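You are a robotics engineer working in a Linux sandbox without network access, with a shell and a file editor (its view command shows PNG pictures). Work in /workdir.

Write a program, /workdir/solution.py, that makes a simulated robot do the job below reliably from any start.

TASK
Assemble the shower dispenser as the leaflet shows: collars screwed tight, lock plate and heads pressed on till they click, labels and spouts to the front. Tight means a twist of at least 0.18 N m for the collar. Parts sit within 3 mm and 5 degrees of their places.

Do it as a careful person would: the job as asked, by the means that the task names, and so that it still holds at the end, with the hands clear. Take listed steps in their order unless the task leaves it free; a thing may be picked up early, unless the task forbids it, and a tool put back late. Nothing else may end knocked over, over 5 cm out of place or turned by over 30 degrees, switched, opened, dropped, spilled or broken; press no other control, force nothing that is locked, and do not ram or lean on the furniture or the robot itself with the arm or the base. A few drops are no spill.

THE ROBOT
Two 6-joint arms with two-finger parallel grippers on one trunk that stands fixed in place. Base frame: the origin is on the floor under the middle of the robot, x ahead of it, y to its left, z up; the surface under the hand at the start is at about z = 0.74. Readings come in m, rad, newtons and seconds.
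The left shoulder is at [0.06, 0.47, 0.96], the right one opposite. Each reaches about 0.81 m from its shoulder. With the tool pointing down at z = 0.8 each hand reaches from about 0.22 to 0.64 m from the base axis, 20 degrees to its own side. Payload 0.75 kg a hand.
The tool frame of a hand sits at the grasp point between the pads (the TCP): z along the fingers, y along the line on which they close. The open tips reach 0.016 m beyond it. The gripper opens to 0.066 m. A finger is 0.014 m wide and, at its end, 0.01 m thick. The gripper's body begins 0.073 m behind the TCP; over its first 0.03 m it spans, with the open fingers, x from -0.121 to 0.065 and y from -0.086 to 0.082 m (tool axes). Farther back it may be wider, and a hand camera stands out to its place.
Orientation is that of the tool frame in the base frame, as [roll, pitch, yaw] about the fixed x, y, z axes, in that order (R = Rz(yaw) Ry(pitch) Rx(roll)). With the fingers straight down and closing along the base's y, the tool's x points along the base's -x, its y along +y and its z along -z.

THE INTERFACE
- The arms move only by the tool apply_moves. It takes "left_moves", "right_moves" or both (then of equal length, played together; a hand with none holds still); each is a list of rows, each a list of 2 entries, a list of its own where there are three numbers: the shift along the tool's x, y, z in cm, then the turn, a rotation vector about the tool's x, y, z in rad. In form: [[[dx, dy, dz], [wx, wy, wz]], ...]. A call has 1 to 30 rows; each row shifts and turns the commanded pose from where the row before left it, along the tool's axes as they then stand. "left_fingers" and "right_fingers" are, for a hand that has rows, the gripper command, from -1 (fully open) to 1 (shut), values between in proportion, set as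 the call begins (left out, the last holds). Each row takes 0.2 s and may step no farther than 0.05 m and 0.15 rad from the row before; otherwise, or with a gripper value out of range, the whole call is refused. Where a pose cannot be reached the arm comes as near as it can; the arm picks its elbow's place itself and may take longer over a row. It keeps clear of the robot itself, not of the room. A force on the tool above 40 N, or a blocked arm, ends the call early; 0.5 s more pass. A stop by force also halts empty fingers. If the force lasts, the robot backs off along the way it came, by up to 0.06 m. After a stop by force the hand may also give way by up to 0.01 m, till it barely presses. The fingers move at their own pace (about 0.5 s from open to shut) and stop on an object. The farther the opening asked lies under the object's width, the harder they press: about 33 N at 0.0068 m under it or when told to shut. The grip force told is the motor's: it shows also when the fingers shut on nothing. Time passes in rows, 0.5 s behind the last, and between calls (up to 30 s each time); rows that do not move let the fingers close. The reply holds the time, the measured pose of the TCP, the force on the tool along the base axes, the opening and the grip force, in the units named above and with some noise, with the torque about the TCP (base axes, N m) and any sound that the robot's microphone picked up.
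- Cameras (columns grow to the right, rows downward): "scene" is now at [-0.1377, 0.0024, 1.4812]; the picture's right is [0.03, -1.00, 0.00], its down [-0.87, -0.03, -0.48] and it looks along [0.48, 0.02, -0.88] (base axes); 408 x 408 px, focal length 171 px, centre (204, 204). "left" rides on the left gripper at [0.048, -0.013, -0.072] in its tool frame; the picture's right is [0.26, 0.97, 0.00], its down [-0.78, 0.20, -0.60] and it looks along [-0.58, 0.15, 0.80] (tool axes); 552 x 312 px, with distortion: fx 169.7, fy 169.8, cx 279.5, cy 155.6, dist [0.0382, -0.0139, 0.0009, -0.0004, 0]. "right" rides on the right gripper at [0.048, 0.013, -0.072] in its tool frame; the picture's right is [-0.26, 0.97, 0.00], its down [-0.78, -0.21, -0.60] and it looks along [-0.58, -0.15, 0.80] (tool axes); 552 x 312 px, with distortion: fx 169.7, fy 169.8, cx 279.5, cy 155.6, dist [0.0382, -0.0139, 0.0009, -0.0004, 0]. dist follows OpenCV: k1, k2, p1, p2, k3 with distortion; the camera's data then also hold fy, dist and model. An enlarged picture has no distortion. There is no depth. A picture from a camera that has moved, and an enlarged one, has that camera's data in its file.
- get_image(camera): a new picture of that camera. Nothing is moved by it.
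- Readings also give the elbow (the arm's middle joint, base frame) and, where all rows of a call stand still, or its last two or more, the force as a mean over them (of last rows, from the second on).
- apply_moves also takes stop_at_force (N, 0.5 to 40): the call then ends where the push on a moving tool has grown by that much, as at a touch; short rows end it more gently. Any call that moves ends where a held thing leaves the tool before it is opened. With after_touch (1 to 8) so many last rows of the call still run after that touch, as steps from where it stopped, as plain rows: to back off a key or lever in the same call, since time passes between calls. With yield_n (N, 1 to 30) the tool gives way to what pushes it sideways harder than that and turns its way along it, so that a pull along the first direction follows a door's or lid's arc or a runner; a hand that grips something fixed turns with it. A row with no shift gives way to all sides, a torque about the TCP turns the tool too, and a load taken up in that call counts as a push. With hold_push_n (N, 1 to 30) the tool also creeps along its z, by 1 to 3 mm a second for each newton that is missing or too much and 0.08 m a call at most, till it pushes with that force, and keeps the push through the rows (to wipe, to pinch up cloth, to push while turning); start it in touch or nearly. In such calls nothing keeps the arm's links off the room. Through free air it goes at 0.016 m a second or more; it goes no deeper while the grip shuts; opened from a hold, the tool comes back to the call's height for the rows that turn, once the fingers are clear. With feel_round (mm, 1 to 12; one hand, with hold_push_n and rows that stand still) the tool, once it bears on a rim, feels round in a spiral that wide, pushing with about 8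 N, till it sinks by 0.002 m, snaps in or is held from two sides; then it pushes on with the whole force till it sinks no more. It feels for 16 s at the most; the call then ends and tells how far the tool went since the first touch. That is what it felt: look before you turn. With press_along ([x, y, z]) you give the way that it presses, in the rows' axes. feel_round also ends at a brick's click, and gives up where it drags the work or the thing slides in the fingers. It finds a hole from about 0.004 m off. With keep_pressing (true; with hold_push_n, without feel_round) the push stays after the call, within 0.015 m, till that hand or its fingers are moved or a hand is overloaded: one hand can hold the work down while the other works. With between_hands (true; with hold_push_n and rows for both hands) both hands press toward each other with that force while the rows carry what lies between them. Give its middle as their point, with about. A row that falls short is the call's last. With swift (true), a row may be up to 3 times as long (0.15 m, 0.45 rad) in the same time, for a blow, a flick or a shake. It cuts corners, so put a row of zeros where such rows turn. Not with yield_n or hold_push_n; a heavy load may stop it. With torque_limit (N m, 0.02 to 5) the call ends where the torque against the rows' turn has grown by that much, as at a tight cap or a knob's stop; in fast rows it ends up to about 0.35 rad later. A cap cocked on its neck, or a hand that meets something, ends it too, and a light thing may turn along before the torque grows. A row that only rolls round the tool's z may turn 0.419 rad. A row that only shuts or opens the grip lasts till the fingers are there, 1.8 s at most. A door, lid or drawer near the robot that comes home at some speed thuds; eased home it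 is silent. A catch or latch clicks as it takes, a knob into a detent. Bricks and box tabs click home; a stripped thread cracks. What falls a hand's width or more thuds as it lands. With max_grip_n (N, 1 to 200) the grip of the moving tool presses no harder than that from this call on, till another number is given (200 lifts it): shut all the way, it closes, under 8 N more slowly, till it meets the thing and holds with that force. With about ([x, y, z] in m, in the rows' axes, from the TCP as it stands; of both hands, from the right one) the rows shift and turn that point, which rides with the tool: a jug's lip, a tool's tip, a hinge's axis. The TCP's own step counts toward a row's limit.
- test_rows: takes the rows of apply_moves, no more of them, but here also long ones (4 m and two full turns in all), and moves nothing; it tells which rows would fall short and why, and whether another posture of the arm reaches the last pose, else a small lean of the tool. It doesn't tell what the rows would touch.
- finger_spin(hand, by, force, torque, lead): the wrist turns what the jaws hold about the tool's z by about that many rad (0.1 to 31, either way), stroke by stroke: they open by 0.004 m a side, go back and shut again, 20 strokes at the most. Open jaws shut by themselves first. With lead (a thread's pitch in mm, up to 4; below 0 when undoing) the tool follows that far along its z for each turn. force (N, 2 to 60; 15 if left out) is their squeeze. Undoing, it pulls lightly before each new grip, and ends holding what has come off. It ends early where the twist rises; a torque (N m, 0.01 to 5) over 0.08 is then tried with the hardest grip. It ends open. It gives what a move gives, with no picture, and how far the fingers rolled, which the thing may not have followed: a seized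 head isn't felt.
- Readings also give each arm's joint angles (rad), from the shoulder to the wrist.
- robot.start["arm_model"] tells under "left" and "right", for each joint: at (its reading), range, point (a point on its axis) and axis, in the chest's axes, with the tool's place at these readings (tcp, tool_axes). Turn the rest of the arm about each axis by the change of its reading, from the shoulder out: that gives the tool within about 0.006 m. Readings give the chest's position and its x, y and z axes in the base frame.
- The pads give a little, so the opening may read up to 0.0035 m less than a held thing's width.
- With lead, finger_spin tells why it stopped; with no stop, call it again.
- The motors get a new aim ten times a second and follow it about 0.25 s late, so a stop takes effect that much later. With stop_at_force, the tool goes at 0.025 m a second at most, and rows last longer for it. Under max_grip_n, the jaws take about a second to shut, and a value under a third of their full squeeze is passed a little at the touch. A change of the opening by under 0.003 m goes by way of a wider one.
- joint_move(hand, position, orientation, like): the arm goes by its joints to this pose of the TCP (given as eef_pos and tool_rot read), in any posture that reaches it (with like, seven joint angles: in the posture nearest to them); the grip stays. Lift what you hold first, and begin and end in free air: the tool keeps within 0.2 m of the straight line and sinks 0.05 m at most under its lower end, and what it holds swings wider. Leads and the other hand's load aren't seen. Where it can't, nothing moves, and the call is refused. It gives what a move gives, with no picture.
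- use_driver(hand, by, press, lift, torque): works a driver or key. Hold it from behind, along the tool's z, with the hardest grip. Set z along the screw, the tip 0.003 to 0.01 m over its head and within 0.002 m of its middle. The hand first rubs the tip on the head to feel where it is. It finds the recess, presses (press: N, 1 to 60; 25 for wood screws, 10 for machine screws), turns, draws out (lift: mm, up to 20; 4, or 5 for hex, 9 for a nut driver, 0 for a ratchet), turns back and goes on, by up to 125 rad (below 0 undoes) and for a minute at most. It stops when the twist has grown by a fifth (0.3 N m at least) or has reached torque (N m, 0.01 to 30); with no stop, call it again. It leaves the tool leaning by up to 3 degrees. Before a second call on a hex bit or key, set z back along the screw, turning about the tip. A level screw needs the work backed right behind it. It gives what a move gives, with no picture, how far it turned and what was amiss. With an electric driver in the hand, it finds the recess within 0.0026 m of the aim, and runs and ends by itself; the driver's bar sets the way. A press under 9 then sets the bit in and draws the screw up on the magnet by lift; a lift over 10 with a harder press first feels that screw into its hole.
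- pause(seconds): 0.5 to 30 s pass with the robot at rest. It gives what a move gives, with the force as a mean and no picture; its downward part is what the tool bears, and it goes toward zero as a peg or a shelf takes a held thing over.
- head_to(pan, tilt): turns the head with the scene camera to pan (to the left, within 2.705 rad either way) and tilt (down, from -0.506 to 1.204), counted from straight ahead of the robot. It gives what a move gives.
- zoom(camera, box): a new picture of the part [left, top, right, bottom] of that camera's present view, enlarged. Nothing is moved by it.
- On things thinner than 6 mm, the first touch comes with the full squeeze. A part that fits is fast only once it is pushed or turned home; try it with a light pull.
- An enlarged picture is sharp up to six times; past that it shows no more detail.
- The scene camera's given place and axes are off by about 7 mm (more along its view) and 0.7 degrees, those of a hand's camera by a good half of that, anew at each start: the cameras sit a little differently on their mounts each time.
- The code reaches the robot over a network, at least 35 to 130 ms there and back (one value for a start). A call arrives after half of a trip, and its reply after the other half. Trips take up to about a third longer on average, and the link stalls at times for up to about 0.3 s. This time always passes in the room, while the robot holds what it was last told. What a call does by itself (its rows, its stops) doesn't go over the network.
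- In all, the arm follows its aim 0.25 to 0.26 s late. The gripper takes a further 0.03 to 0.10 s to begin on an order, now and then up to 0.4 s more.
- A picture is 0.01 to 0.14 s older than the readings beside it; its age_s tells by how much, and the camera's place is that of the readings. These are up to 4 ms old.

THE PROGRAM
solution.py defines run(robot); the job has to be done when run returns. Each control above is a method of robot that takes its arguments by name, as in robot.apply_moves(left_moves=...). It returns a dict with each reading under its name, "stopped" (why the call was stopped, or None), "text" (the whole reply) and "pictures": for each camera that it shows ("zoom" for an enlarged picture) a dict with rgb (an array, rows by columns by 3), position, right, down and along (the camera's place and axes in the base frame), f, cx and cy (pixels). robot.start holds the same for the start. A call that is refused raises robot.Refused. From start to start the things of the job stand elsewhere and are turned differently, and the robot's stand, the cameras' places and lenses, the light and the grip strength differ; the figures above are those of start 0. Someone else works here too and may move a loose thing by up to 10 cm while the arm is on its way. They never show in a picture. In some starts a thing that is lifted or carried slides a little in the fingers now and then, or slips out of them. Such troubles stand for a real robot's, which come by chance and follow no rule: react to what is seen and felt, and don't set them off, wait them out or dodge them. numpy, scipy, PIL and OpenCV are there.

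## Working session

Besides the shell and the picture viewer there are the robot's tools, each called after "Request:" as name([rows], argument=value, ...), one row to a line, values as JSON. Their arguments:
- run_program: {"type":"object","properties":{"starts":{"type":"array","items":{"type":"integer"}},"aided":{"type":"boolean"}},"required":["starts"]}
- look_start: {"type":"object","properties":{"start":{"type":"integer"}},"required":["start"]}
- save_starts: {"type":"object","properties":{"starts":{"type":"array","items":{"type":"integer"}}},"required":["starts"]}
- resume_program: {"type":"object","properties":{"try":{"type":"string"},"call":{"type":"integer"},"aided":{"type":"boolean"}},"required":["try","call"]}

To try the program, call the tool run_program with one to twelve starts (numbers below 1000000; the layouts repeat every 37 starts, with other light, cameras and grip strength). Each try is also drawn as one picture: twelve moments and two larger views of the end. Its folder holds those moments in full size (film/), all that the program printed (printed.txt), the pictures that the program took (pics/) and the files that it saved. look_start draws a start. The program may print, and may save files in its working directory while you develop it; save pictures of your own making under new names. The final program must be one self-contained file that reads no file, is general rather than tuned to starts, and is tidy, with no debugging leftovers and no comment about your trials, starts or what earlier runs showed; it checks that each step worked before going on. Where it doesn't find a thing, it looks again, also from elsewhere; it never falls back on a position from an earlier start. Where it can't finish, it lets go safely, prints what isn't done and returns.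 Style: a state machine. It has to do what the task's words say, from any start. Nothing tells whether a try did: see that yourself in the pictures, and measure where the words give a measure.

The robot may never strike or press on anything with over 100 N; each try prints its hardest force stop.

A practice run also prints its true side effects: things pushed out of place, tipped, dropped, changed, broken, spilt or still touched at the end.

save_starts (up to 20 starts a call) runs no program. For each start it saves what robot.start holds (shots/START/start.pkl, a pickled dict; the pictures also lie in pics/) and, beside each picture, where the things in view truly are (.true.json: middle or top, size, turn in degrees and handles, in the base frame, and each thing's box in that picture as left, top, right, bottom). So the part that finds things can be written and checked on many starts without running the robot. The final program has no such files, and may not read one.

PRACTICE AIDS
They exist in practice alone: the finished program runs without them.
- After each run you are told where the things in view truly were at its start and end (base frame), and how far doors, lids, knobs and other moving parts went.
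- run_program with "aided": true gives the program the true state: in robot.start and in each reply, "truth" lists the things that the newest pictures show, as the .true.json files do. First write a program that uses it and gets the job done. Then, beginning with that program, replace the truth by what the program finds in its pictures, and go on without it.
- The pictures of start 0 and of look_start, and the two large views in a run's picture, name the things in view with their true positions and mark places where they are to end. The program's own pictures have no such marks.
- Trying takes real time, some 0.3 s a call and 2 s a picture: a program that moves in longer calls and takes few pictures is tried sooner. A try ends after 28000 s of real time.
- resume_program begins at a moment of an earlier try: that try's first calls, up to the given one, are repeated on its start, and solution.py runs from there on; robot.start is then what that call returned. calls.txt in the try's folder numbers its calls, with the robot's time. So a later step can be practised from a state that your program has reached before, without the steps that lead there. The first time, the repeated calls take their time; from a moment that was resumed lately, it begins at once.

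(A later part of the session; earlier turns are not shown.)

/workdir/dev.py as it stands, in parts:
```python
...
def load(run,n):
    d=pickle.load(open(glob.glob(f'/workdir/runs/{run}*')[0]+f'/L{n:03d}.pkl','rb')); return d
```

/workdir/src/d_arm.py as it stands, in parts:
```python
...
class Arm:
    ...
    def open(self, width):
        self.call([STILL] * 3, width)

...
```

```bash
cd /workdir && cat src/i_skills.py src/j_job.py
```

```text
# ---------------------------------------------------------------- what the hands do


def load_of(world, arm):
    return next((thing for thing in world.things if thing.parent is arm.tool), None)


def travel(world, arm, q, width=None):
    """Takes the tool, and what it holds, over all that is in the way to a posture."""
    load = load_of(world, arm)
    path = Room(world.bodies(but=load)).route(arm, q, load)
    if path is None:
        raise Trouble('no free way for the %s hand' % arm.side)
    path = np.vstack([arm.q, path])
    steps = offset(forward(path[:-1])[0], forward(path[1:])[0])
    way = np.r_[0, np.cumsum(np.maximum(length(steps[:, :3]) / (30 * MM), length(steps[:, 3:]) / 0.13))]
    stops = np.linspace(0, way[-1], int(way[-1]) + 2)[1:]
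    if not arm.follow(np.transpose([np.interp(stops, way, joint) for joint in path.T]), width):
        raise Trouble('the %s arm was stopped on its way' % arm.side)


def park(world, arms):
    for arm in arms:
        if not arm.parked:
            travel(world, arm, arm.parking)


def bring(world, arm, goal, width=None):
    """Travels to a pose of the tool with the other arm out of the way. An arm that has not yet been seen
    against the board goes by way of a look at the bracket."""
    park(world, [other for other in world.arms if other is not arm])
    if not len(arm.drift.postures):
        get_bearings(world, arm)
    q, play = arm.posture(goal)
    if play < 0:
        raise Trouble('out of reach of the %s hand' % arm.side)
    travel(world, arm, q, width)


def get_bearings(world, arm):
    tilt, yaw, x, y, z = ((0, 50, 0.07, 0.12, 0.23), (0, 20, 0.12, 0.2, 0.25), (-15, 70, 0.03, 0.16, 0.22))[arm.attempts % 3]
    arm.attempts += 1
    goal = frame(turn(-arm.sign * yaw * DEG * Z) @ DOWN, (x, arm.sign * y, z)) @ spin(Y, tilt * DEG)
    for _ in range(30):
        if arm.posture(goal)[1] < 0.3:
            goal = frame(p=0.01 * unit((arm.mount[:3, 3] - goal[:3, 3]) * (1, 1, 0))) @ goal
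    travel(world, arm, arm.posture(goal)[0], OPEN)
    if not (arm.calibrated or world.calibrate(arm)):
        raise Trouble('the %s camera does not make out the fingers' % arm.side)
    world.look(arm)


def examine(world, arm, thing):
    """Looks at a loose part; where it is not as expected, seeks it close by. Tells whether it has stayed put."""
    before = thing.pose
    views = world.look(arm, [thing])
    if thing.credit < GOOD:
        world.find(thing, views, thing.kind.centre(before), 0.13, (thing.credit, thing.local))
        if thing.found and apart(thing.kind, thing.pose, before) > 4 * MM:
            world.look(arm, [thing])
    thing.found = thing.sure = thing.credit > FAIR
    if not thing.found:
        world.phantoms.append(thing.kind.centre(before))
    return thing.found and apart(thing.kind, thing.pose, before) < 8 * MM


def take(world, move):
    """Goes to a part, grips it and lifts it free. Tells whether the part was still where the move expected it."""
    arm, thing, back = move.arm, move.thing, move.thing.kind.grasps.back
    move.find_way_out(world, move.taking())
    bring(world, arm, move.taking(back), move.opening)
    if not examine(world, arm, thing):
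        return False
    arm.settle(move.taking(back), across=2 * MM, height=5 * MM, angle=1.5 * DEG)
    arm.glide(move.taking(14 * MM))
    if not examine(world, arm, thing):
        arm.glide(frame(p=(back - 14 * MM) * move.outward) @ arm.pose())
        return False
    arm.settle(move.taking(14 * MM), height=4 * MM)
    arm.glide(move.taking())
    arm.settle(move.taking(), across=1.2 * MM, tries=4)
    if not arm.grip(move.width):
        raise Trouble('the %s did not come into the fingers' % thing.name)
    thing.attach(arm.tool)
    thing.local = move.righting @ thing.local
    thing.local = shift(y=-(thing.local @ move.grasp @ inv(move.righting))[1, 3]) @ thing.local
    skew = lean(move.righting) / DEG
    thing.doubt = spread(1.5 + skew / 4, 0.7 + skew / 4, 1.5 + skew / 4, 1.5 + skew / 4, 2.5 + skew / 4, 1.5 + skew / 4)
    lift(world, arm, thing)
    return True


def lift(world, arm, thing):
    arm.glide(shift(z=rise_from(Room(world.bodies(but=thing)), thing)) @ arm.pose())


def watch(world, move, points=None):
    """Looks at the held part, and at the part that it is to go on."""
    return world.look(move.arm, [move.thing] + [move.seat.on] * isinstance(move.seat.on, Thing), points)


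def aim(world, move, station, aside=np.zeros(3)):
    """Holds the part at a station over its seat, looking and correcting till it is centred."""
    arm, thing, seat = move.arm, move.thing, move.seat
    height, level = seat.stations[station]
    across, angle = (0.6 * MM, min(0.8 * DEG, 0.8 * MM / thing.kind.bounds[1, 1])) if station else (1.5 * MM, 1.2 * DEG)
    for _ in range(4):
        shown = around(thing.kind.bounds[1, 0] / MM, (level / MM,), 4) if station else thing.kind.hull
        watch(world, move, np.vstack([carry(thing.pose, shown), seat.pose[:3, 3] + (level + height - 8 * MM) * Z]))
        goal, point = frame(p=aside) @ move.placing(height), carry(thing.local, (0, 0, level))
        away, askew = arm.miss(goal, point)
        if length(away[:2]) < across and length(askew) < 1.2 * angle:
            return
        if arm.settle(goal, point, 0.8 * across, 2 * MM, angle) and length(away[:2]) < 3 * across and length(askew) < 2 * DEG:
            return
    if length(arm.miss(goal, point)[0][:2]) > 3 * MM:
        raise Trouble('the %s cannot be brought over its place' % thing.name)


def deliver(world, move):
    bring(world, move.arm, move.placing(move.seat.stations[0, 0]))
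    for station, (height, _) in enumerate(move.seat.stations):
        if station:
            move.arm.glide(move.placing(height))
        aim(world, move, station)


def sink(move, aside=np.zeros(3)):
    """Lowers the part in short steps till it rests or is caught. Gives how far above its seat it has stayed."""
    arm, rest = move.arm, move.seat.rest
    beyond = 0 if move.thing.kind is PLATE else 4 * MM
    height, stalls = -arm.miss(move.placing(0))[0][2], 0
    while stalls < 2 and height > rest - beyond + 1.5 * MM:
        goal = max(height - (8 if height > rest + 12 * MM else 6) * MM - 2 * MM * stalls, rest - beyond)
        arm.glide(frame(p=aside) @ move.placing(goal), touch=True)
        height, before = -arm.miss(move.placing(0))[0][2], height
        stalls = (2 if height < rest + 2 * MM else stalls + 1) if before - height < 0.5 * (before - goal) else 0
    return height


def insert(world, move):
    """Lowers the part into its seat; where it catches on the way, lifts it, aims afresh and tries again."""
    arm, thing, seat = move.arm, move.thing, move.seat
    aside, clicks = np.zeros(3), arm.clicks
    for attempt in range(5):
        height = sink(move, aside)
        if arm.clicks > clicks:
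            return
        if height < seat.rest + 5 * MM:
            watch(world, move)
            if seat.misfit(thing)[1] < seat.rest + 4 * MM:
                return
        aside = min(attempt, 2) * 0.5 * MM * vec(np.cos(2.4 * attempt), np.sin(2.4 * attempt), 0)
        arm.glide(move.placing(seat.stations[1, 0]))
        aim(world, move, 1, aside)
    raise Trouble('the %s does not go into its place' % thing.name)


def let_go(world, move):
    arm, thing = move.arm, move.thing
    move.seat.fill(thing) if thing.fast else thing.attach(None)
    thing.doubt = spread(1, 1, 1.5, 1, 1, 1)
    arm.open(move.opening)
    move.find_way_out(world, arm.pose())
    arm.glide(frame(p=thing.kind.grasps.back * move.outward) @ arm.pose())


def withdraw(world, arm):
    """After a mishap: takes a hand out from among the parts, with its load if it still has one."""
    load = load_of(world, arm)
    if load and arm.width < 4 * MM:
        load.attach(None)
        load.found = load.sure = False
        arm.held_width, load = 0.0, None
    if load:
        load.doubt = SLID
        lift(world, arm, load)
    else:
        if arm.shut and arm.width > 2 * MM:
            arm.open(arm.width + 14 * MM)
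        room, tool = Room(world.bodies()), arm.pose()
        if room.hand_gaps(arm, tool[None], arm.q[None], vec(arm.width))[0].min() < 15 * MM:
            arm.glide(frame(p=45 * MM * unit(Z - tool[:3, 1] * tool[2, 1])) @ tool)


# ---------------------------------------------------------------- pressing a part home

MOST_FORCE = 32


def fingertips(thing, yaws, tilts):
    """Poses of the tool that have the tips of the fingers on top of a part."""
    top = frame(p=carry(thing.pose, thing.kind.bounds[1] * Z)) @ spin(Z, heading(thing.pose) + yaws)
    return top @ frame(DOWN) @ spin(Y, tilts) @ shift(z=-16 * MM)


def press_home(world, seat):
    """Presses on the top of the plate or a head with the fingertips. It is fast if it clicks or is seen to be down."""
    thing, room = seat.part, Room(world.bodies(but=seat.part))
    width, step = (52 * MM, 180) if thing.kind is PLATE else (6 * MM, 30)
    turns = np.array(list(product(range(0, 360, step), fan(30, 10)))) * DEG
    tools = fingertips(thing, *turns.T)
    costs = np.array([room.strain(arm, tools, width) + room.strain(arm, shift(z=50 * MM) @ tools, width) for arm in world.arms])
    a, k = np.unravel_index((costs + 2 * np.abs(turns[:, 1])).argmin(), costs.shape)
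    arm = world.arms[a]
    bring(world, arm, shift(z=50 * MM) @ fingertips(thing, *turns[k]), width)
    for height, lower in ((50, 8), (8, -1)):
        world.look(arm, [thing])
        arm.settle(shift(z=height * MM) @ fingertips(thing, *turns[k]), (0, 0, 16 * MM), 1.5 * MM, 3 * MM)
        arm.glide(shift(z=lower * MM) @ fingertips(thing, *turns[k]), touch=lower < 0)
    thing.fast = arm.press(MOST_FORCE)
    thing.doubt = spread(0.5, 0.5, 2, 1, 1, 0.5)
    arm.glide(shift(z=45 * MM) @ arm.pose())
    world.look(arm, [thing])
    thing.fast |= seat.holds(thing) and thing.credit > GOOD and seat.misfit(thing)[1] < 0.9 * MM


# ---------------------------------------------------------------- screwing a collar tight

PITCH = 3.2 * MM
TIGHT = 0.31
COLLAR_OPENING = 45 * MM


def collar_grasp(collar, angles, tilt):
    return frame(p=collar.pose[:3, 3] + 11 * MM * Z) @ spin(Z, angles) @ frame(DOWN) @ spin(Y, tilt) @ shift(z=-8 * MM)


def plan_stroke(world, collar, at_hand):
    """The arm, the tool's tilt and its first and last angle about the collar that make the longest clockwise turn."""
    room, angles, options = Room(world.bodies(but=collar)), -np.arange(0, 720, 6) * DEG, []
    for arm, tilt in product(world.arms, vec(0, 6, -6, 12, -12, 20, -20, 30, -30) * DEG):
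        tools = collar_grasp(collar, angles, tilt)
        q, play = arm.posture(tools)
        free = (room.strain(arm, tools, COLLAR_OPENING) < NEVER) & (play > 0.17)
        breaks = np.flatnonzero(np.r_[True, ~(free[1:] & free[:-1]) | (np.abs(np.diff(q, axis=0)).max(1) > 0.25), True])
        k = np.diff(breaks).argmax()
        first, last = angles[breaks[k]], angles[breaks[k + 1] - 1]
        ease = min(np.median(play[breaks[k]:breaks[k + 1]]), 0.5)
        options.append((first - last - 6 * abs(tilt) + 4 * ease + 0.8 * (arm is at_hand), arm, tilt, first, last))
    _, arm, tilt, first, last = max(options, key=lambda option: option[0])
    if first - last < 0.6:
        raise Trouble('no hand can turn the collar')
    return arm, tilt, first, last


def screw(arm, collar, tilt, first, angles, push=4 * MM, wait=0):
    """Takes the tool round the collar's axis through some angles, following the thread with a light push."""
    tools = shift(z=(angles - first) * PITCH / (2 * np.pi) - push) @ collar_grasp(collar, angles, tilt)
    if not arm.follow(arm.posture(tools)[0], touch=True, wait=wait):
        raise Trouble('the %s hand was stopped at the collar' % arm.side)
    return angles[-1]


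def stroke(arm, seat, tilt, first, last):
    """Turns the held collar: briskly while it is well above its seat, then step by step, feeling the twist, and
    by little steps where that rises. Tells whether it has come tight, and the angle reached."""
    collar, angle, strong = seat.part, first, 0
    brisk = max(last, first - (seat.misfit(collar)[1] - 1.5 * MM) * 2 * np.pi / PITCH)
    if brisk < first - 0.2:
        angle = screw(arm, collar, tilt, first, np.arange(first - 0.13, brisk - 0.07, -0.13))
    while angle > last + 0.03 and arm.width > arm.held_width - 2 * MM:
        near = arm.twist > 0.14
        angle = screw(arm, collar, tilt, first, vec(angle - (0.04 if near else 0.12)), wait=2 * near)
        strong += arm.twist > 0.7 * TIGHT
        if arm.twist > (1 if near else 1.3) * TIGHT or strong > 5:
            return True, angle
    return False, angle


def swing(arm, collar, tilt, start, end):
    """Takes the open fingers round the collar."""
    angles = np.linspace(start, end, int(abs(end - start) / 0.14) + 2)
    if not arm.follow(arm.posture(collar_grasp(collar, angles, tilt))[0]):
        raise Trouble('the %s hand was stopped beside the collar' % arm.side)


def tighten(world, seat, at_hand):
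    """Screws the collar down stroke by stroke, with a look before each grip; where it binds above its seat, turns it
    back."""
    collar, bottle = seat.part, seat.on
    arm, tilt, first, last = plan_stroke(world, collar, at_hand)
    bring(world, arm, collar_grasp(collar, first, tilt) @ shift(z=-40 * MM), COLLAR_OPENING)
    world.look(arm, [collar, bottle])
    arm.settle(collar_grasp(collar, first, tilt) @ shift(z=-40 * MM), across=2 * MM, height=4 * MM, angle=1.5 * DEG)
    arm.glide(collar_grasp(collar, first, tilt))
    turned, tight = 0.0, False
    while not tight and turned < 4.5 * 2 * np.pi:
        world.look(arm, [collar, bottle])
        if not seat.holds(collar):
            break
        arm.settle(collar_grasp(collar, first, tilt), across=0.8 * MM)
        if not arm.grip(32 * MM):
            raise Trouble('the collar did not come into the fingers')
        height = arm.pose()[2, 3]
        tight, angle = stroke(arm, seat, tilt, first, last)
        turned += first - angle
        collar.local = shift(z=arm.pose()[2, 3] - height) @ collar.local
        collar.doubt = spread(0.7, 0.7, 1.5, 1, 1, 1)
        arm.open(COLLAR_OPENING)
        if not tight:
            swing(arm, collar, tilt, angle, first)
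    world.look(arm, [collar, bottle])
    if tight and seat.misfit(collar)[1] > 2.5 * MM:
        swing(arm, collar, tilt, angle, last)
        arm.grip(32 * MM)
        screw(arm, collar, tilt, last, np.arange(last, first, 0.1), 0.0)
        arm.open(COLLAR_OPENING)
        tight, collar.doubt = False, JOLTED
    collar.fast = tight
    arm.glide(arm.pose() @ shift(z=-35 * MM))
# ---------------------------------------------------------------- the state machine

MOST_TROUBLES = 30
HEAD_POSES = ((0, 0.9), (0.1, 1.05), (-0.1, 0.75))
PATCHES = np.array(list(product((-70, 90, 250), (-300, -100, 100, 300), (60,)))) * MM


class Job:
    """Each state is a method that does one step, checks it, and gives the next state."""

    def __init__(self, robot):
        self.robot, self.world = robot, World(robot)
        self.move = self.thing = self.seat = self.arm = None
        self.troubles = self.head_turns = 0
        self.ready = self.surveyed = False
        self.unsearched, self.searches = [], 0

    def run(self):
        state = self.prepare
        while state:
            try:
                state = state()
            except (Trouble, self.robot.Refused) as trouble:
                print('Trouble: %s.' % trouble)
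                self.troubles += 1
                state = self.recover if self.troubles < MOST_TROUBLES else self.give_up

    def prepare(self):
        """Takes the hands out of the scene camera's way, and finds the board."""
        for arm in self.world.arms:
            if not arm.parked:
                arm.follow(np.linspace(arm.q, arm.parking, 12)[1:])
        pan, tilt = HEAD_POSES[self.head_turns % len(HEAD_POSES)]
        self.head_turns += 1
        self.robot.head_to(pan=pan, tilt=tilt)
        self.ready = self.world.find_board()
        if not self.ready:
            raise Trouble('the board is not to be seen')
        self.world.find_leaflet()
        return self.survey

    def survey(self):
        park(self.world, self.world.arms)
        self.ready = self.surveyed = self.world.survey()
        if not self.ready:
            raise Trouble('the board has moved')
        return self.choose

    def choose(self):
        """Picks what to do next within the leaflet's first step that is not yet done."""
        world = self.world
        if self.move and self.move.thing.held:
            return self.carry
        self.move = None
        step = next((step for step in world.steps if not all(seat.done for seat in step)), None)
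        if step is None:
            return self.finish
        for self.seat in step:
            if self.seat.part and not self.seat.done:
                return self.fasten
        parts = [thing for thing in world.things if not thing.seat and any(seat.takes(thing) for seat in step)]
        for self.thing in parts:
            if not self.thing.found:
                return self.search if self.surveyed else self.survey
            if self.thing.credit < FAIR or world.seat_under(self.thing):
                return self.inspect
        known = [thing for thing in parts if thing.labelled() or len(thing.eyes) > 3]
        self.thing = min(parts, key=lambda thing: len(thing.eyes))
        if known:
            self.move = best_move(world, known, step)
        return self.take if self.move else self.inspect

    def search(self):
        """Looks for a missing part through a hand's camera, patch by patch outward from where it was last."""
        world, thing = self.world, self.thing
        if not self.unsearched:
            self.searches += 1
            if self.searches > 4:
                return self.give_up
            self.unsearched = sorted(PATCHES, key=lambda patch: -length(patch - thing.centre))
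        middle = self.unsearched.pop()
        points = middle + CORNERS * vec(80, 100, 60) * MM
        arm, pose = viewpoint(world, points, shun=thing.eyes)
        if arm:
            bring(world, arm, pose)
            world.find(thing, world.look(arm, points=points * (1, 1, 0.3)), middle * (1, 1, 0), 0.17)
            thing.found, thing.sure = thing.credit > FAIR, False
            thing.eyes.append(arm.camera.pose[:3, 3])
        if thing.found:
            self.unsearched, thing.eyes = [], []
            return self.inspect
        if self.unsearched:
            return self.search
        park(world, world.arms)
        return self.prepare

    def inspect(self):
        """Takes a close look at a part, from a new side; at a bottle, from one where its label may be."""
        world, thing = self.world, self.thing
        if len(thing.eyes) > 7:
            return self.give_up
        sides = [] if thing.labelled() else [(thing.pose @ spin(Z, k * np.pi / 2))[:3, :3] @ -X for k in np.flatnonzero(thing.faces >= 0)]
        arm, pose = viewpoint(world, carry(thing.pose, thing.kind.core), sides, thing.eyes)
        thing.eyes.append(thing.centre if arm is None else (pose @ arm.camera.local)[:3, 3])
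        if arm is None:
            thing.found = self.surveyed = False
            return self.choose
        bring(world, arm, pose)
        self.arm = arm
        return self.check

    def check(self):
        """Looks at a part from where the hand is, and counts it as in a seat if it is."""
        world, thing = self.world, self.thing
        if not examine(world, self.arm, thing):
            self.surveyed = False
        seat = thing.found and thing.labelled() and world.seat_under(thing)
        if seat:
            seat.fill(thing)
            if not seat.rest:
                seat.confirm()
        elif self.move and isinstance(self.move.seat, Seat):
            raise Trouble('the %s has not stayed in its place' % thing.name)
        return self.choose

    def take(self):
        self.arm, self.thing, self.surveyed = self.move.arm, self.move.thing, False
        if take(self.world, self.move):
            self.thing.eyes = []
            return self.carry
        self.troubles += 0.3
        return self.choose if self.troubles < MOST_TROUBLES else self.give_up

    def carry(self):
        """Brings the held part over its seat, or over a free spot where that has failed again and again."""
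        move = self.move
        if move.failures > 1:
            move.seat, move.turn = spot_for(self.world, move), np.eye(4)
        deliver(self.world, move)
        return self.put_in if isinstance(move.seat, Seat) else self.set_down

    def put_in(self):
        move, clicks = self.move, self.arm.clicks
        insert(self.world, move)
        if move.thing.kind is HEAD and (self.arm.clicks > clicks or self.arm.press(MOST_FORCE)):
            move.thing.fast = True
        let_go(self.world, move)
        if not move.thing.fast:
            return self.check
        self.world.look(self.arm, [move.thing])
        move.seat.confirm()
        return self.choose

    def set_down(self):
        sink(self.move)
        let_go(self.world, self.move)
        return self.check

    def fasten(self):
        """Screws a collar tight, or presses the plate or a head home."""
        world, seat, thing = self.world, self.seat, self.seat.part
        if not thing.fast:
            tighten(world, seat, self.arm) if thing.kind is COLLAR else press_home(world, seat)
        if not thing.fast:
            if not seat.holds(thing) or thing.credit < 0.3:
                seat.empty()
            raise Trouble('the %s is not fast' % seat.name)
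        seat.confirm()
        return self.choose

    def recover(self):
        if self.move:
            self.move.blame()
        for arm in self.world.arms:
            withdraw(self.world, arm)
        return self.survey if self.ready else self.prepare

    def finish(self):
        park(self.world, self.world.arms)
        print('The dispenser is assembled.')

    def give_up(self):
        """Sets down what is held, takes the hands away and tells what is left to do."""
        world, move = self.world, self.move
        try:
            for arm in world.arms:
                withdraw(world, arm)
            if move and move.thing.held:
                move.seat, move.turn = spot_for(world, move), np.eye(4)
                bring(world, move.arm, move.placing(25 * MM))
                sink(move)
                let_go(world, move)
            park(world, world.arms)
        except (Trouble, self.robot.Refused) as trouble:
            print('Trouble: %s.' % trouble)
        print('Not done: %s.' % ', '.join(seat.name for seat in world.seats if not seat.done))


def run(robot):
    Job(robot).run()
```

```bash
cd /workdir && cat shp.py pc.py ov.py && ls runs | tail -12 && python -c "
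import json,glob
for f in sorted(glob.glob('shots/1/pics/*scene*.true.json'))[:1]:
    d=json.load(open(f))
    for t in (d if isinstance(d,list) else d.get('things',d)): print(t)
" | cut -c1-260
```

```text
exec(open('ov.py').read().split("if __name__")[0])
P0=dict(bw=25,bs=92.4,br=4.5,bn=11.9,bt=105.7,bb=8.05,bz=0.,
 pf=11.55,pt=2.2,ps=6,pst=19.3,pr=3.7,pb=7.3,pl=30,pu=2.5,
 cr=16,cw=12.3,ch=6.7,pc=29.5,pq=2.6,
 kx=35,ky=120,kz=6.8,wx=28.9,wy=94,wz=31.5,ix=25.7,iy=25.6,kr=5.9,kt=101,kp=2.85,kq=1.3,
 lx=23,ly=119,lh=17,lp=3.1, hr=12.3,hz=9.7,hb=7.6,hw=4,h0=13.1,h1=20)
def mk(p,which):
    globals().update({'_'+k:v for k,v in p.items()})
    if which=='b':
        s=Shape(2.0); s.box((-_bw,-_bw,_bz),(_bw,_bw,_bs),radius=_br); s.drum(0,0,_bn,_bs,_bt,edges='tv'); s.ring(0,0,106,_bb,out=-1)
    if which=='p':
        s=Shape(1.0); s.drum(0,0,_pf,0,_pt,edges='tb'); s.drum(0,0,_ps,_pt,_pst,edges='tv'); s.drum(0,0,_pr,_pst,_pc,edges='tv'); s.drum(0,0,_pr,_pc,32,edges='t',top=_pq); s.drum(0,0,_pb,-_pl,0,edges='bv'); s.drum(0,0,_pu,-88,-_pl,edges='bv')
    if which=='c':
        s=Shape(1.0); s.drum(0,0,_cr,0,16); s.ring(0,0,_cw,_cr); s.ring(0,0,16,_ch,out=-1)
    if which in 'kwi':
        s=Shape(2.0); s.box((-_kx,-_ky,0),(_kx,_ky,_kz),edges='t'); s.box((-_wx,-_wy,_kz),(_wx,_wy,_wz),edges='tv')
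        for y in POCKETS.values(): s.loop([(-_ix,y-_iy,_wz),(_ix,y-_iy,_wz),(_ix,y+_iy,_wz),(-_ix,y+_iy,_wz)])
        for y in (-POST_Y,POST_Y):
            s.drum(0,y,_kr,_kz,_kt,edges='tv'); s.drum(0,y,_kp,_kt,108,edges='v'); s.drum(0,y,_kp,108,112,top=_kq,edges='tv')
    if which=='l':
        s=Shape(1.5); s.box((-_lx,-_ly,0),(_lx,_ly,5))
        for y,r in [(y,_lh) for y in POCKETS.values()]+[(-POST_Y,_lp),(POST_Y,_lp)]: s.ring(0,y,5,r,out=-1)
    if which=='h':
        s=Shape(1.0); s.drum(0,0,_hr,_hz,21,radius=1.4); s.drum(0,0,_hb,0,_hz,edges='bv'); s.box((-40,-_hw,_h0),(-10,_hw,_h1),radius=.8)
    return s
grp=lambda k:'k' if k[0] in 'kwi' else k[0]
KIND={'bottle':'b','pump':'p','collar':'c','plate':'l','head':'h'}
looks=[]
for run in sys.argv[1].split(','):
    fs=sorted(glob.glob(f'runs/{run}*/L*.pkl')); looks+=[(run,int(f[-7:-4])) for f in fs]
looks=looks[::int(sys.argv[2])]
p=dict(P0)
if os.path.exists('SH.pkl'): p.update(pickle.load(open('SH.pkl','rb')))
for it in range(int(sys.argv[3])):
    base={g:mk(p,g) for g in 'bpcklh'}; names=list(p); variants=[]; sg={}
    for k in names:
        for e in (.01,-.01):
            v=mk(dict(p,**{k:p[k]+e}),grp(k)); sg[k]=np.sign(e)
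            if len(v.table)==len(base[grp(k)].table): break
        variants.append({base[grp(k)]:v})
    A=np.eye(len(p))/1.0**2; b=np.array([P0[k]-p[k] for k in names])*1.0
    for run,n in looks:
        d,w,arm,views=scene(run,n)
        if d['B'] is None: continue
        w.bracket.shape=base['k']; priors={arm.tool:(arm.tool.local,spread(3,3,3,1,1,1))}; bodies=[w.board,w.bracket]
        priors[w.bracket]=w.bracket.local,spread(2,2,.01,.01,.01,1)
        for t in w.things:
            t.shape=base[KIND[t.kind.name]]; t.attach(None); r=against(t,d['truth'],d['B'])
            if t.found and r is not None and length(r[0])<4:
                bodies.append(t); T=frame(p=-r[0]*MM)@t.local; s=.4 if r[2]==0 else 1.5
                if r[2]==0: c=t.kind.centre(T); T=frame(p=c)@spin(Z,heading(T))@shift(*-t.kind.middle)
                priors[t]=T,spread(.6,.6,.3,s,s,2)
        bl=[w.board,w.bracket]+[t for t in w.things if t.found]+arm.fingers
        fit(views,bodies,bl,priors,(1,.7,.5,.4))
        a_,b_=schur(views,bodies,bl,priors,variants); g=np.array([sg[k] for k in names]); A+=a_*np.outer(g,g); b+=b_*g
    st=np.linalg.solve(A,b); sd=np.sqrt(np.diag(np.linalg.inv(A)))
    for k,x in zip(names,st): p[k]=round(p[k]+1.7*x,3)+1e-4
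    print(it,' '.join('%s %.2f(%+.2f,%.2f)'%(k,p[k],p[k]-P0[k],s) for k,s in zip(names,sd)),flush=True)
    pickle.dump(p,open('SH.pkl','wb'))
# pc.py run call... -> montage of the pictures taken at these calls
import glob,os,sys,cv2,numpy as np
from PIL import Image
def picmap(run):
    d=glob.glob('/workdir/runs/%s'%run)[0]
    fs=sorted(glob.glob(d+'/pics/*.png'),key=lambda f:int(os.path.basename(f).split('_')[0]))[3:]
    cs=[int(l.split()[0]) for l in open(d+'/calls.txt') if 'get_image' in l or 'zoom' in l]
    return dict(zip(cs,fs))
if __name__=='__main__':
    m=picmap(sys.argv[1]); ims=[]
    for c in sys.argv[2:]:
        c=min(m,key=lambda k:abs(k-int(c))); a=np.array(Image.open(m[c]).convert('RGB'))
        a=cv2.resize((255*(a/255.)**.6).astype(np.uint8),None,fx=1.5,fy=1.5,interpolation=cv2.INTER_CUBIC); cv2.putText(a,str(c),(5,20),0,.7,(255,255,0),2); ims.append(a)
    h=max(i.shape[0] for i in ims);w=max(i.shape[1] for i in ims);M=np.zeros((h*(-(-len(ims)//2)),w*2,3),np.uint8)
    for k,i in enumerate(ims): M[k//2*h:k//2*h+i.shape[0],k%2*w:k%2*w+i.shape[1]]=i
    Image.fromarray(M).save('v/a.png')
# ov.py run:n:pic ... -> overlays with current models (refit)
exec(open('dev.py').read())
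import re
src=open('dbg.py').read()
exec(src[src.index('def frames'):src.index('_view = View')])
ST=pickle.load(open('shots/1/start.pkl','rb'))
def scene(run,n):
    d=load(run,n); w=World(Replay(ST,d['pics'])); restore(w,d['after'],False)
    arm=w.arms[d['side']=='right']; views=[View(p,arm.camera) for p in d['pics']]
    return d,w,arm,views
if __name__=='__main__':
    ims=[]
    for a in sys.argv[1:]:
        run,n,k=a.split(':'); d,w,arm,views=scene(run,int(n)); v=views[int(k)]
        bl=[b for b in w.bodies()+arm.fingers if b is not w.leaflet]
        ims+= [draw(v,[],scale=1.7),draw(v,bl,bl,scale=1.7,apart=5)]
    grid(ims,2)
025_start1
025_start14
025_start18
025_start4
026_start13
026_start2
026_start4
026_start6
027_start11
027_start17
027_start24
027_start8
{'name': 'shampoo bottle', 'centre': [0.329, 0.112, 0.803], 'size': [0.05, 0.05, 0.106], 'yaw': 126.0, 'tilt': 0, 'foot_top_z': [0.75, 0.856], 'box': [170, 228, 188, 253]}
{'name': 'pump', 'centre': [0.515, 0.24, 0.816], 'size': [0.023, 0.023, 0.12], 'yaw': -90.0, 'tilt': 0, 'foot_top_z': [0.756, 0.876], 'box': [153, 196, 159, 213]}
{'name': 'conditioner bottle', 'centre': [0.44, 0.076, 0.803], 'size': [0.05, 0.05, 0.106], 'yaw': 80.0, 'tilt': 0, 'foot_top_z': [0.75, 0.856], 'box': [182, 209, 196, 230]}
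{'name': 'pump', 'centre': [0.515, 0.18, 0.816], 'size': [0.023, 0.023, 0.12], 'yaw': -90.0, 'tilt': 0, 'foot_top_z': [0.756, 0.876]}
{'name': 'body wash bottle', 'centre': [0.267, 0.232, 0.803], 'size': [0.05, 0.05, 0.106], 'yaw': 12.0, 'tilt': 0, 'foot_top_z': [0.75, 0.856], 'box': [139, 242, 157, 265]}
{'name': 'pump', 'centre': [0.515, 0.12, 0.816], 'size': [0.023, 0.023, 0.12], 'yaw': -90.0, 'tilt': 0, 'foot_top_z': [0.756, 0.876]}
{'name': 'collar', 'centre': [0.34, -0.255, 0.758], 'size': [0.032, 0.03, 0.016], 'yaw': -90.0, 'tilt': 0, 'foot_top_z': [0.75, 0.766], 'box': [259, 240, 267, 248]}
{'name': 'pump head', 'centre': [0.491, -0.275, 0.772], 'size': [0.025, 0.053, 0.021], 'yaw': -90.0, 'tilt': 0, 'foot_top_z': [0.762, 0.783], 'box': [259, 210, 264, 219]}
{'name': 'collar', 'centre': [0.327, -0.317, 0.758], 'size': [0.032, 0.03, 0.016], 'yaw': 38.0, 'tilt': 0, 'foot_top_z': [0.75, 0.766], 'box': [274, 242, 282, 250]}
{'name': 'pump head', 'centre': [0.491, -0.335, 0.772], 'size': [0.025, 0.053, 0.021], 'yaw': -90.0, 'tilt': 0, 'foot_top_z': [0.762, 0.783], 'box': [271, 210, 277, 219]}
{'name': 'collar', 'centre': [0.34, -0.375, 0.758], 'size': [0.032, 0.03, 0.016], 'yaw': -90.0, 'tilt': 0, 'foot_top_z': [0.75, 0.766], 'box': [286, 240, 295, 248]}
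{'name': 'pump head', 'centre': [0.491, -0.395, 0.772], 'size': [0.025, 0.053, 0.021], 'yaw': -90.0, 'tilt': 0, 'foot_top_z': [0.762, 0.783], 'box': [283, 210, 289, 219]}
{'name': 'lock plate', 'centre': [0.51, -0.09, 0.766], 'size': [0.238, 0.046, 0.005], 'yaw': -90.0, 'tilt': 0, 'foot_top_z': [0.764, 0.769], 'box': [200, 209, 248, 217]}
{'name': 'dispenser bracket', 'centre': [0.345, -0.06, 0.806], 'size': [0.24, 0.07, 0.112], 'yaw': -90.0, 'tilt': 0, 'foot_top_z': [0.75, 0.862], 'box': [192, 228, 248, 250]}
{'name': 'dispenser parts board', 'centre': [0.415, -0.06, 0.792], 'size': [0.78, 0.31, 0.104], 'yaw': -90.0, 'tilt': 0, 'foot_top_z': [0.74, 0.844], 'box': [128, 197, 313, 263]}
```

```bash
cd /workdir && grep -n "STATE take\|STATE put_in\|STATE carry\|STATE fasten\|TROUBLE\|MOVE" runs/027_start8/log.txt runs/027_start24/log.txt | cut -c1-150
```

```text
runs/027_start8/log.txt:12:[14 9s] STATE take 
runs/027_start8/log.txt:13:[14 9s] MOVE cost 0.04 left orange bottle orange bottle from [-36.  280.6  69.7] z [-0.  0. -1.] x [-0.6  0.8  0. ] to [  0
runs/027_start8/log.txt:33:[29 47s] STATE carry orange bottle
runs/027_start8/log.txt:49:[41 61s] STATE put_in orange bottle
runs/027_start8/log.txt:71:[53 72s] STATE take 
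runs/027_start8/log.txt:72:[53 72s] MOVE cost 1.08 left pump pump in the orange bottle from [170.9 240.6 115.3] z [-0.1 -0.1 -1. ] x [-0.9 -0.5  0.1] 
runs/027_start8/log.txt:92:[66 92s] STATE carry pump
runs/027_start8/log.txt:115:[82 109s] STATE put_in pump
runs/027_start8/log.txt:138:[94 120s] STATE take 
runs/027_start8/log.txt:139:[94 120s] MOVE cost 0.71 right collar collar on the orange bottle from [  -3.8 -196.1   19.3] z [-0.1  0.1 -1. ] x [ 0.7 -
runs/027_start8/log.txt:161:[111 150s] STATE carry collar
runs/027_start8/log.txt:181:[124 163s] STATE put_in collar
runs/027_start8/log.txt:198:[133 171s] STATE fasten 
runs/027_start8/log.txt:279:[200 280s] STATE take 
runs/027_start8/log.txt:280:[200 280s] MOVE cost 0.37 right head head on the pump in the orange bottle from [ 158.9 -335.    34.6] z [ 0.2  0.  -1. ] 
runs/027_start8/log.txt:305:[218 310s] STATE carry head
runs/027_start8/log.txt:324:[230 322s] STATE put_in head
runs/027_start24/log.txt:14:[14 9s] STATE take 
runs/027_start24/log.txt:15:[14 9s] MOVE cost 0.00 left blue bottle blue bottle from [79.7 -1.6 68.8] z [-0.  0. -1.] x [-1.   0.2  0. ] to [-0. -0. 7
runs/027_start24/log.txt:36:[30 49s] STATE carry blue bottle
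runs/027_start24/log.txt:51:[41 58s] STATE put_in blue bottle
runs/027_start24/log.txt:71:[52 68s] STATE take 
runs/027_start24/log.txt:72:[52 68s] MOVE cost 0.85 left pump pump in the blue bottle from [170.2 239.9 115.1] z [ 0.  0. -1.] x [-1.  -0.3 -0. ] to [
runs/027_start24/log.txt:92:[65 87s] STATE carry pump
runs/027_start24/log.txt:122:[86 106s] STATE put_in pump
runs/027_start24/log.txt:145:[98 117s] STATE take 
runs/027_start24/log.txt:146:[98 117s] MOVE cost 0.48 left collar collar on the blue bottle from [  -5.4 -194.2   19.9] z [ 0.  0. -1.] x [-0.7 -0.7 -
runs/027_start24/log.txt:163:[112 134s] STATE take 
runs/027_start24/log.txt:164:[112 134s] MOVE cost 0.98 left collar collar on the blue bottle from [  -4.6 -251.6   18.6] z [-0.  -0.4 -0.9] x [-0.   0
runs/027_start24/log.txt:187:[128 160s] STATE carry collar
runs/027_start24/log.txt:202:[138 173s] STATE put_in collar
runs/027_start24/log.txt:221:[148 181s] STATE fasten 
runs/027_start24/log.txt:292:[206 272s] STATE take 
runs/027_start24/log.txt:293:[206 272s] MOVE cost 3.32 right head STAGE from [ 146.2 -352.6   23.6] z [ 0.2 -0.1 -1. ] x [ 0.   1.  -0.1] to [  63.9 -
runs/027_start24/log.txt:321:[225 309s] STATE carry head
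runs/027_start24/log.txt:357:[248 331s] STATE take 
runs/027_start24/log.txt:358:[248 331s] MOVE cost 0.34 left head head on the pump in the blue bottle from [  57.1 -183.1   26.6] z [ 0.2  0.1 -1. ] x 
runs/027_start24/log.txt:382:[264 360s] STATE carry head
runs/027_start24/log.txt:408:[280 374s] STATE put_in head
runs/027_start24/log.txt:492:[332 415s] TROUBLE Trouble('the head does not go into its place')
runs/027_start24/log.txt:503:[341 423s] STATE carry head
runs/027_start24/log.txt:541:[367 451s] STATE put_in head
```

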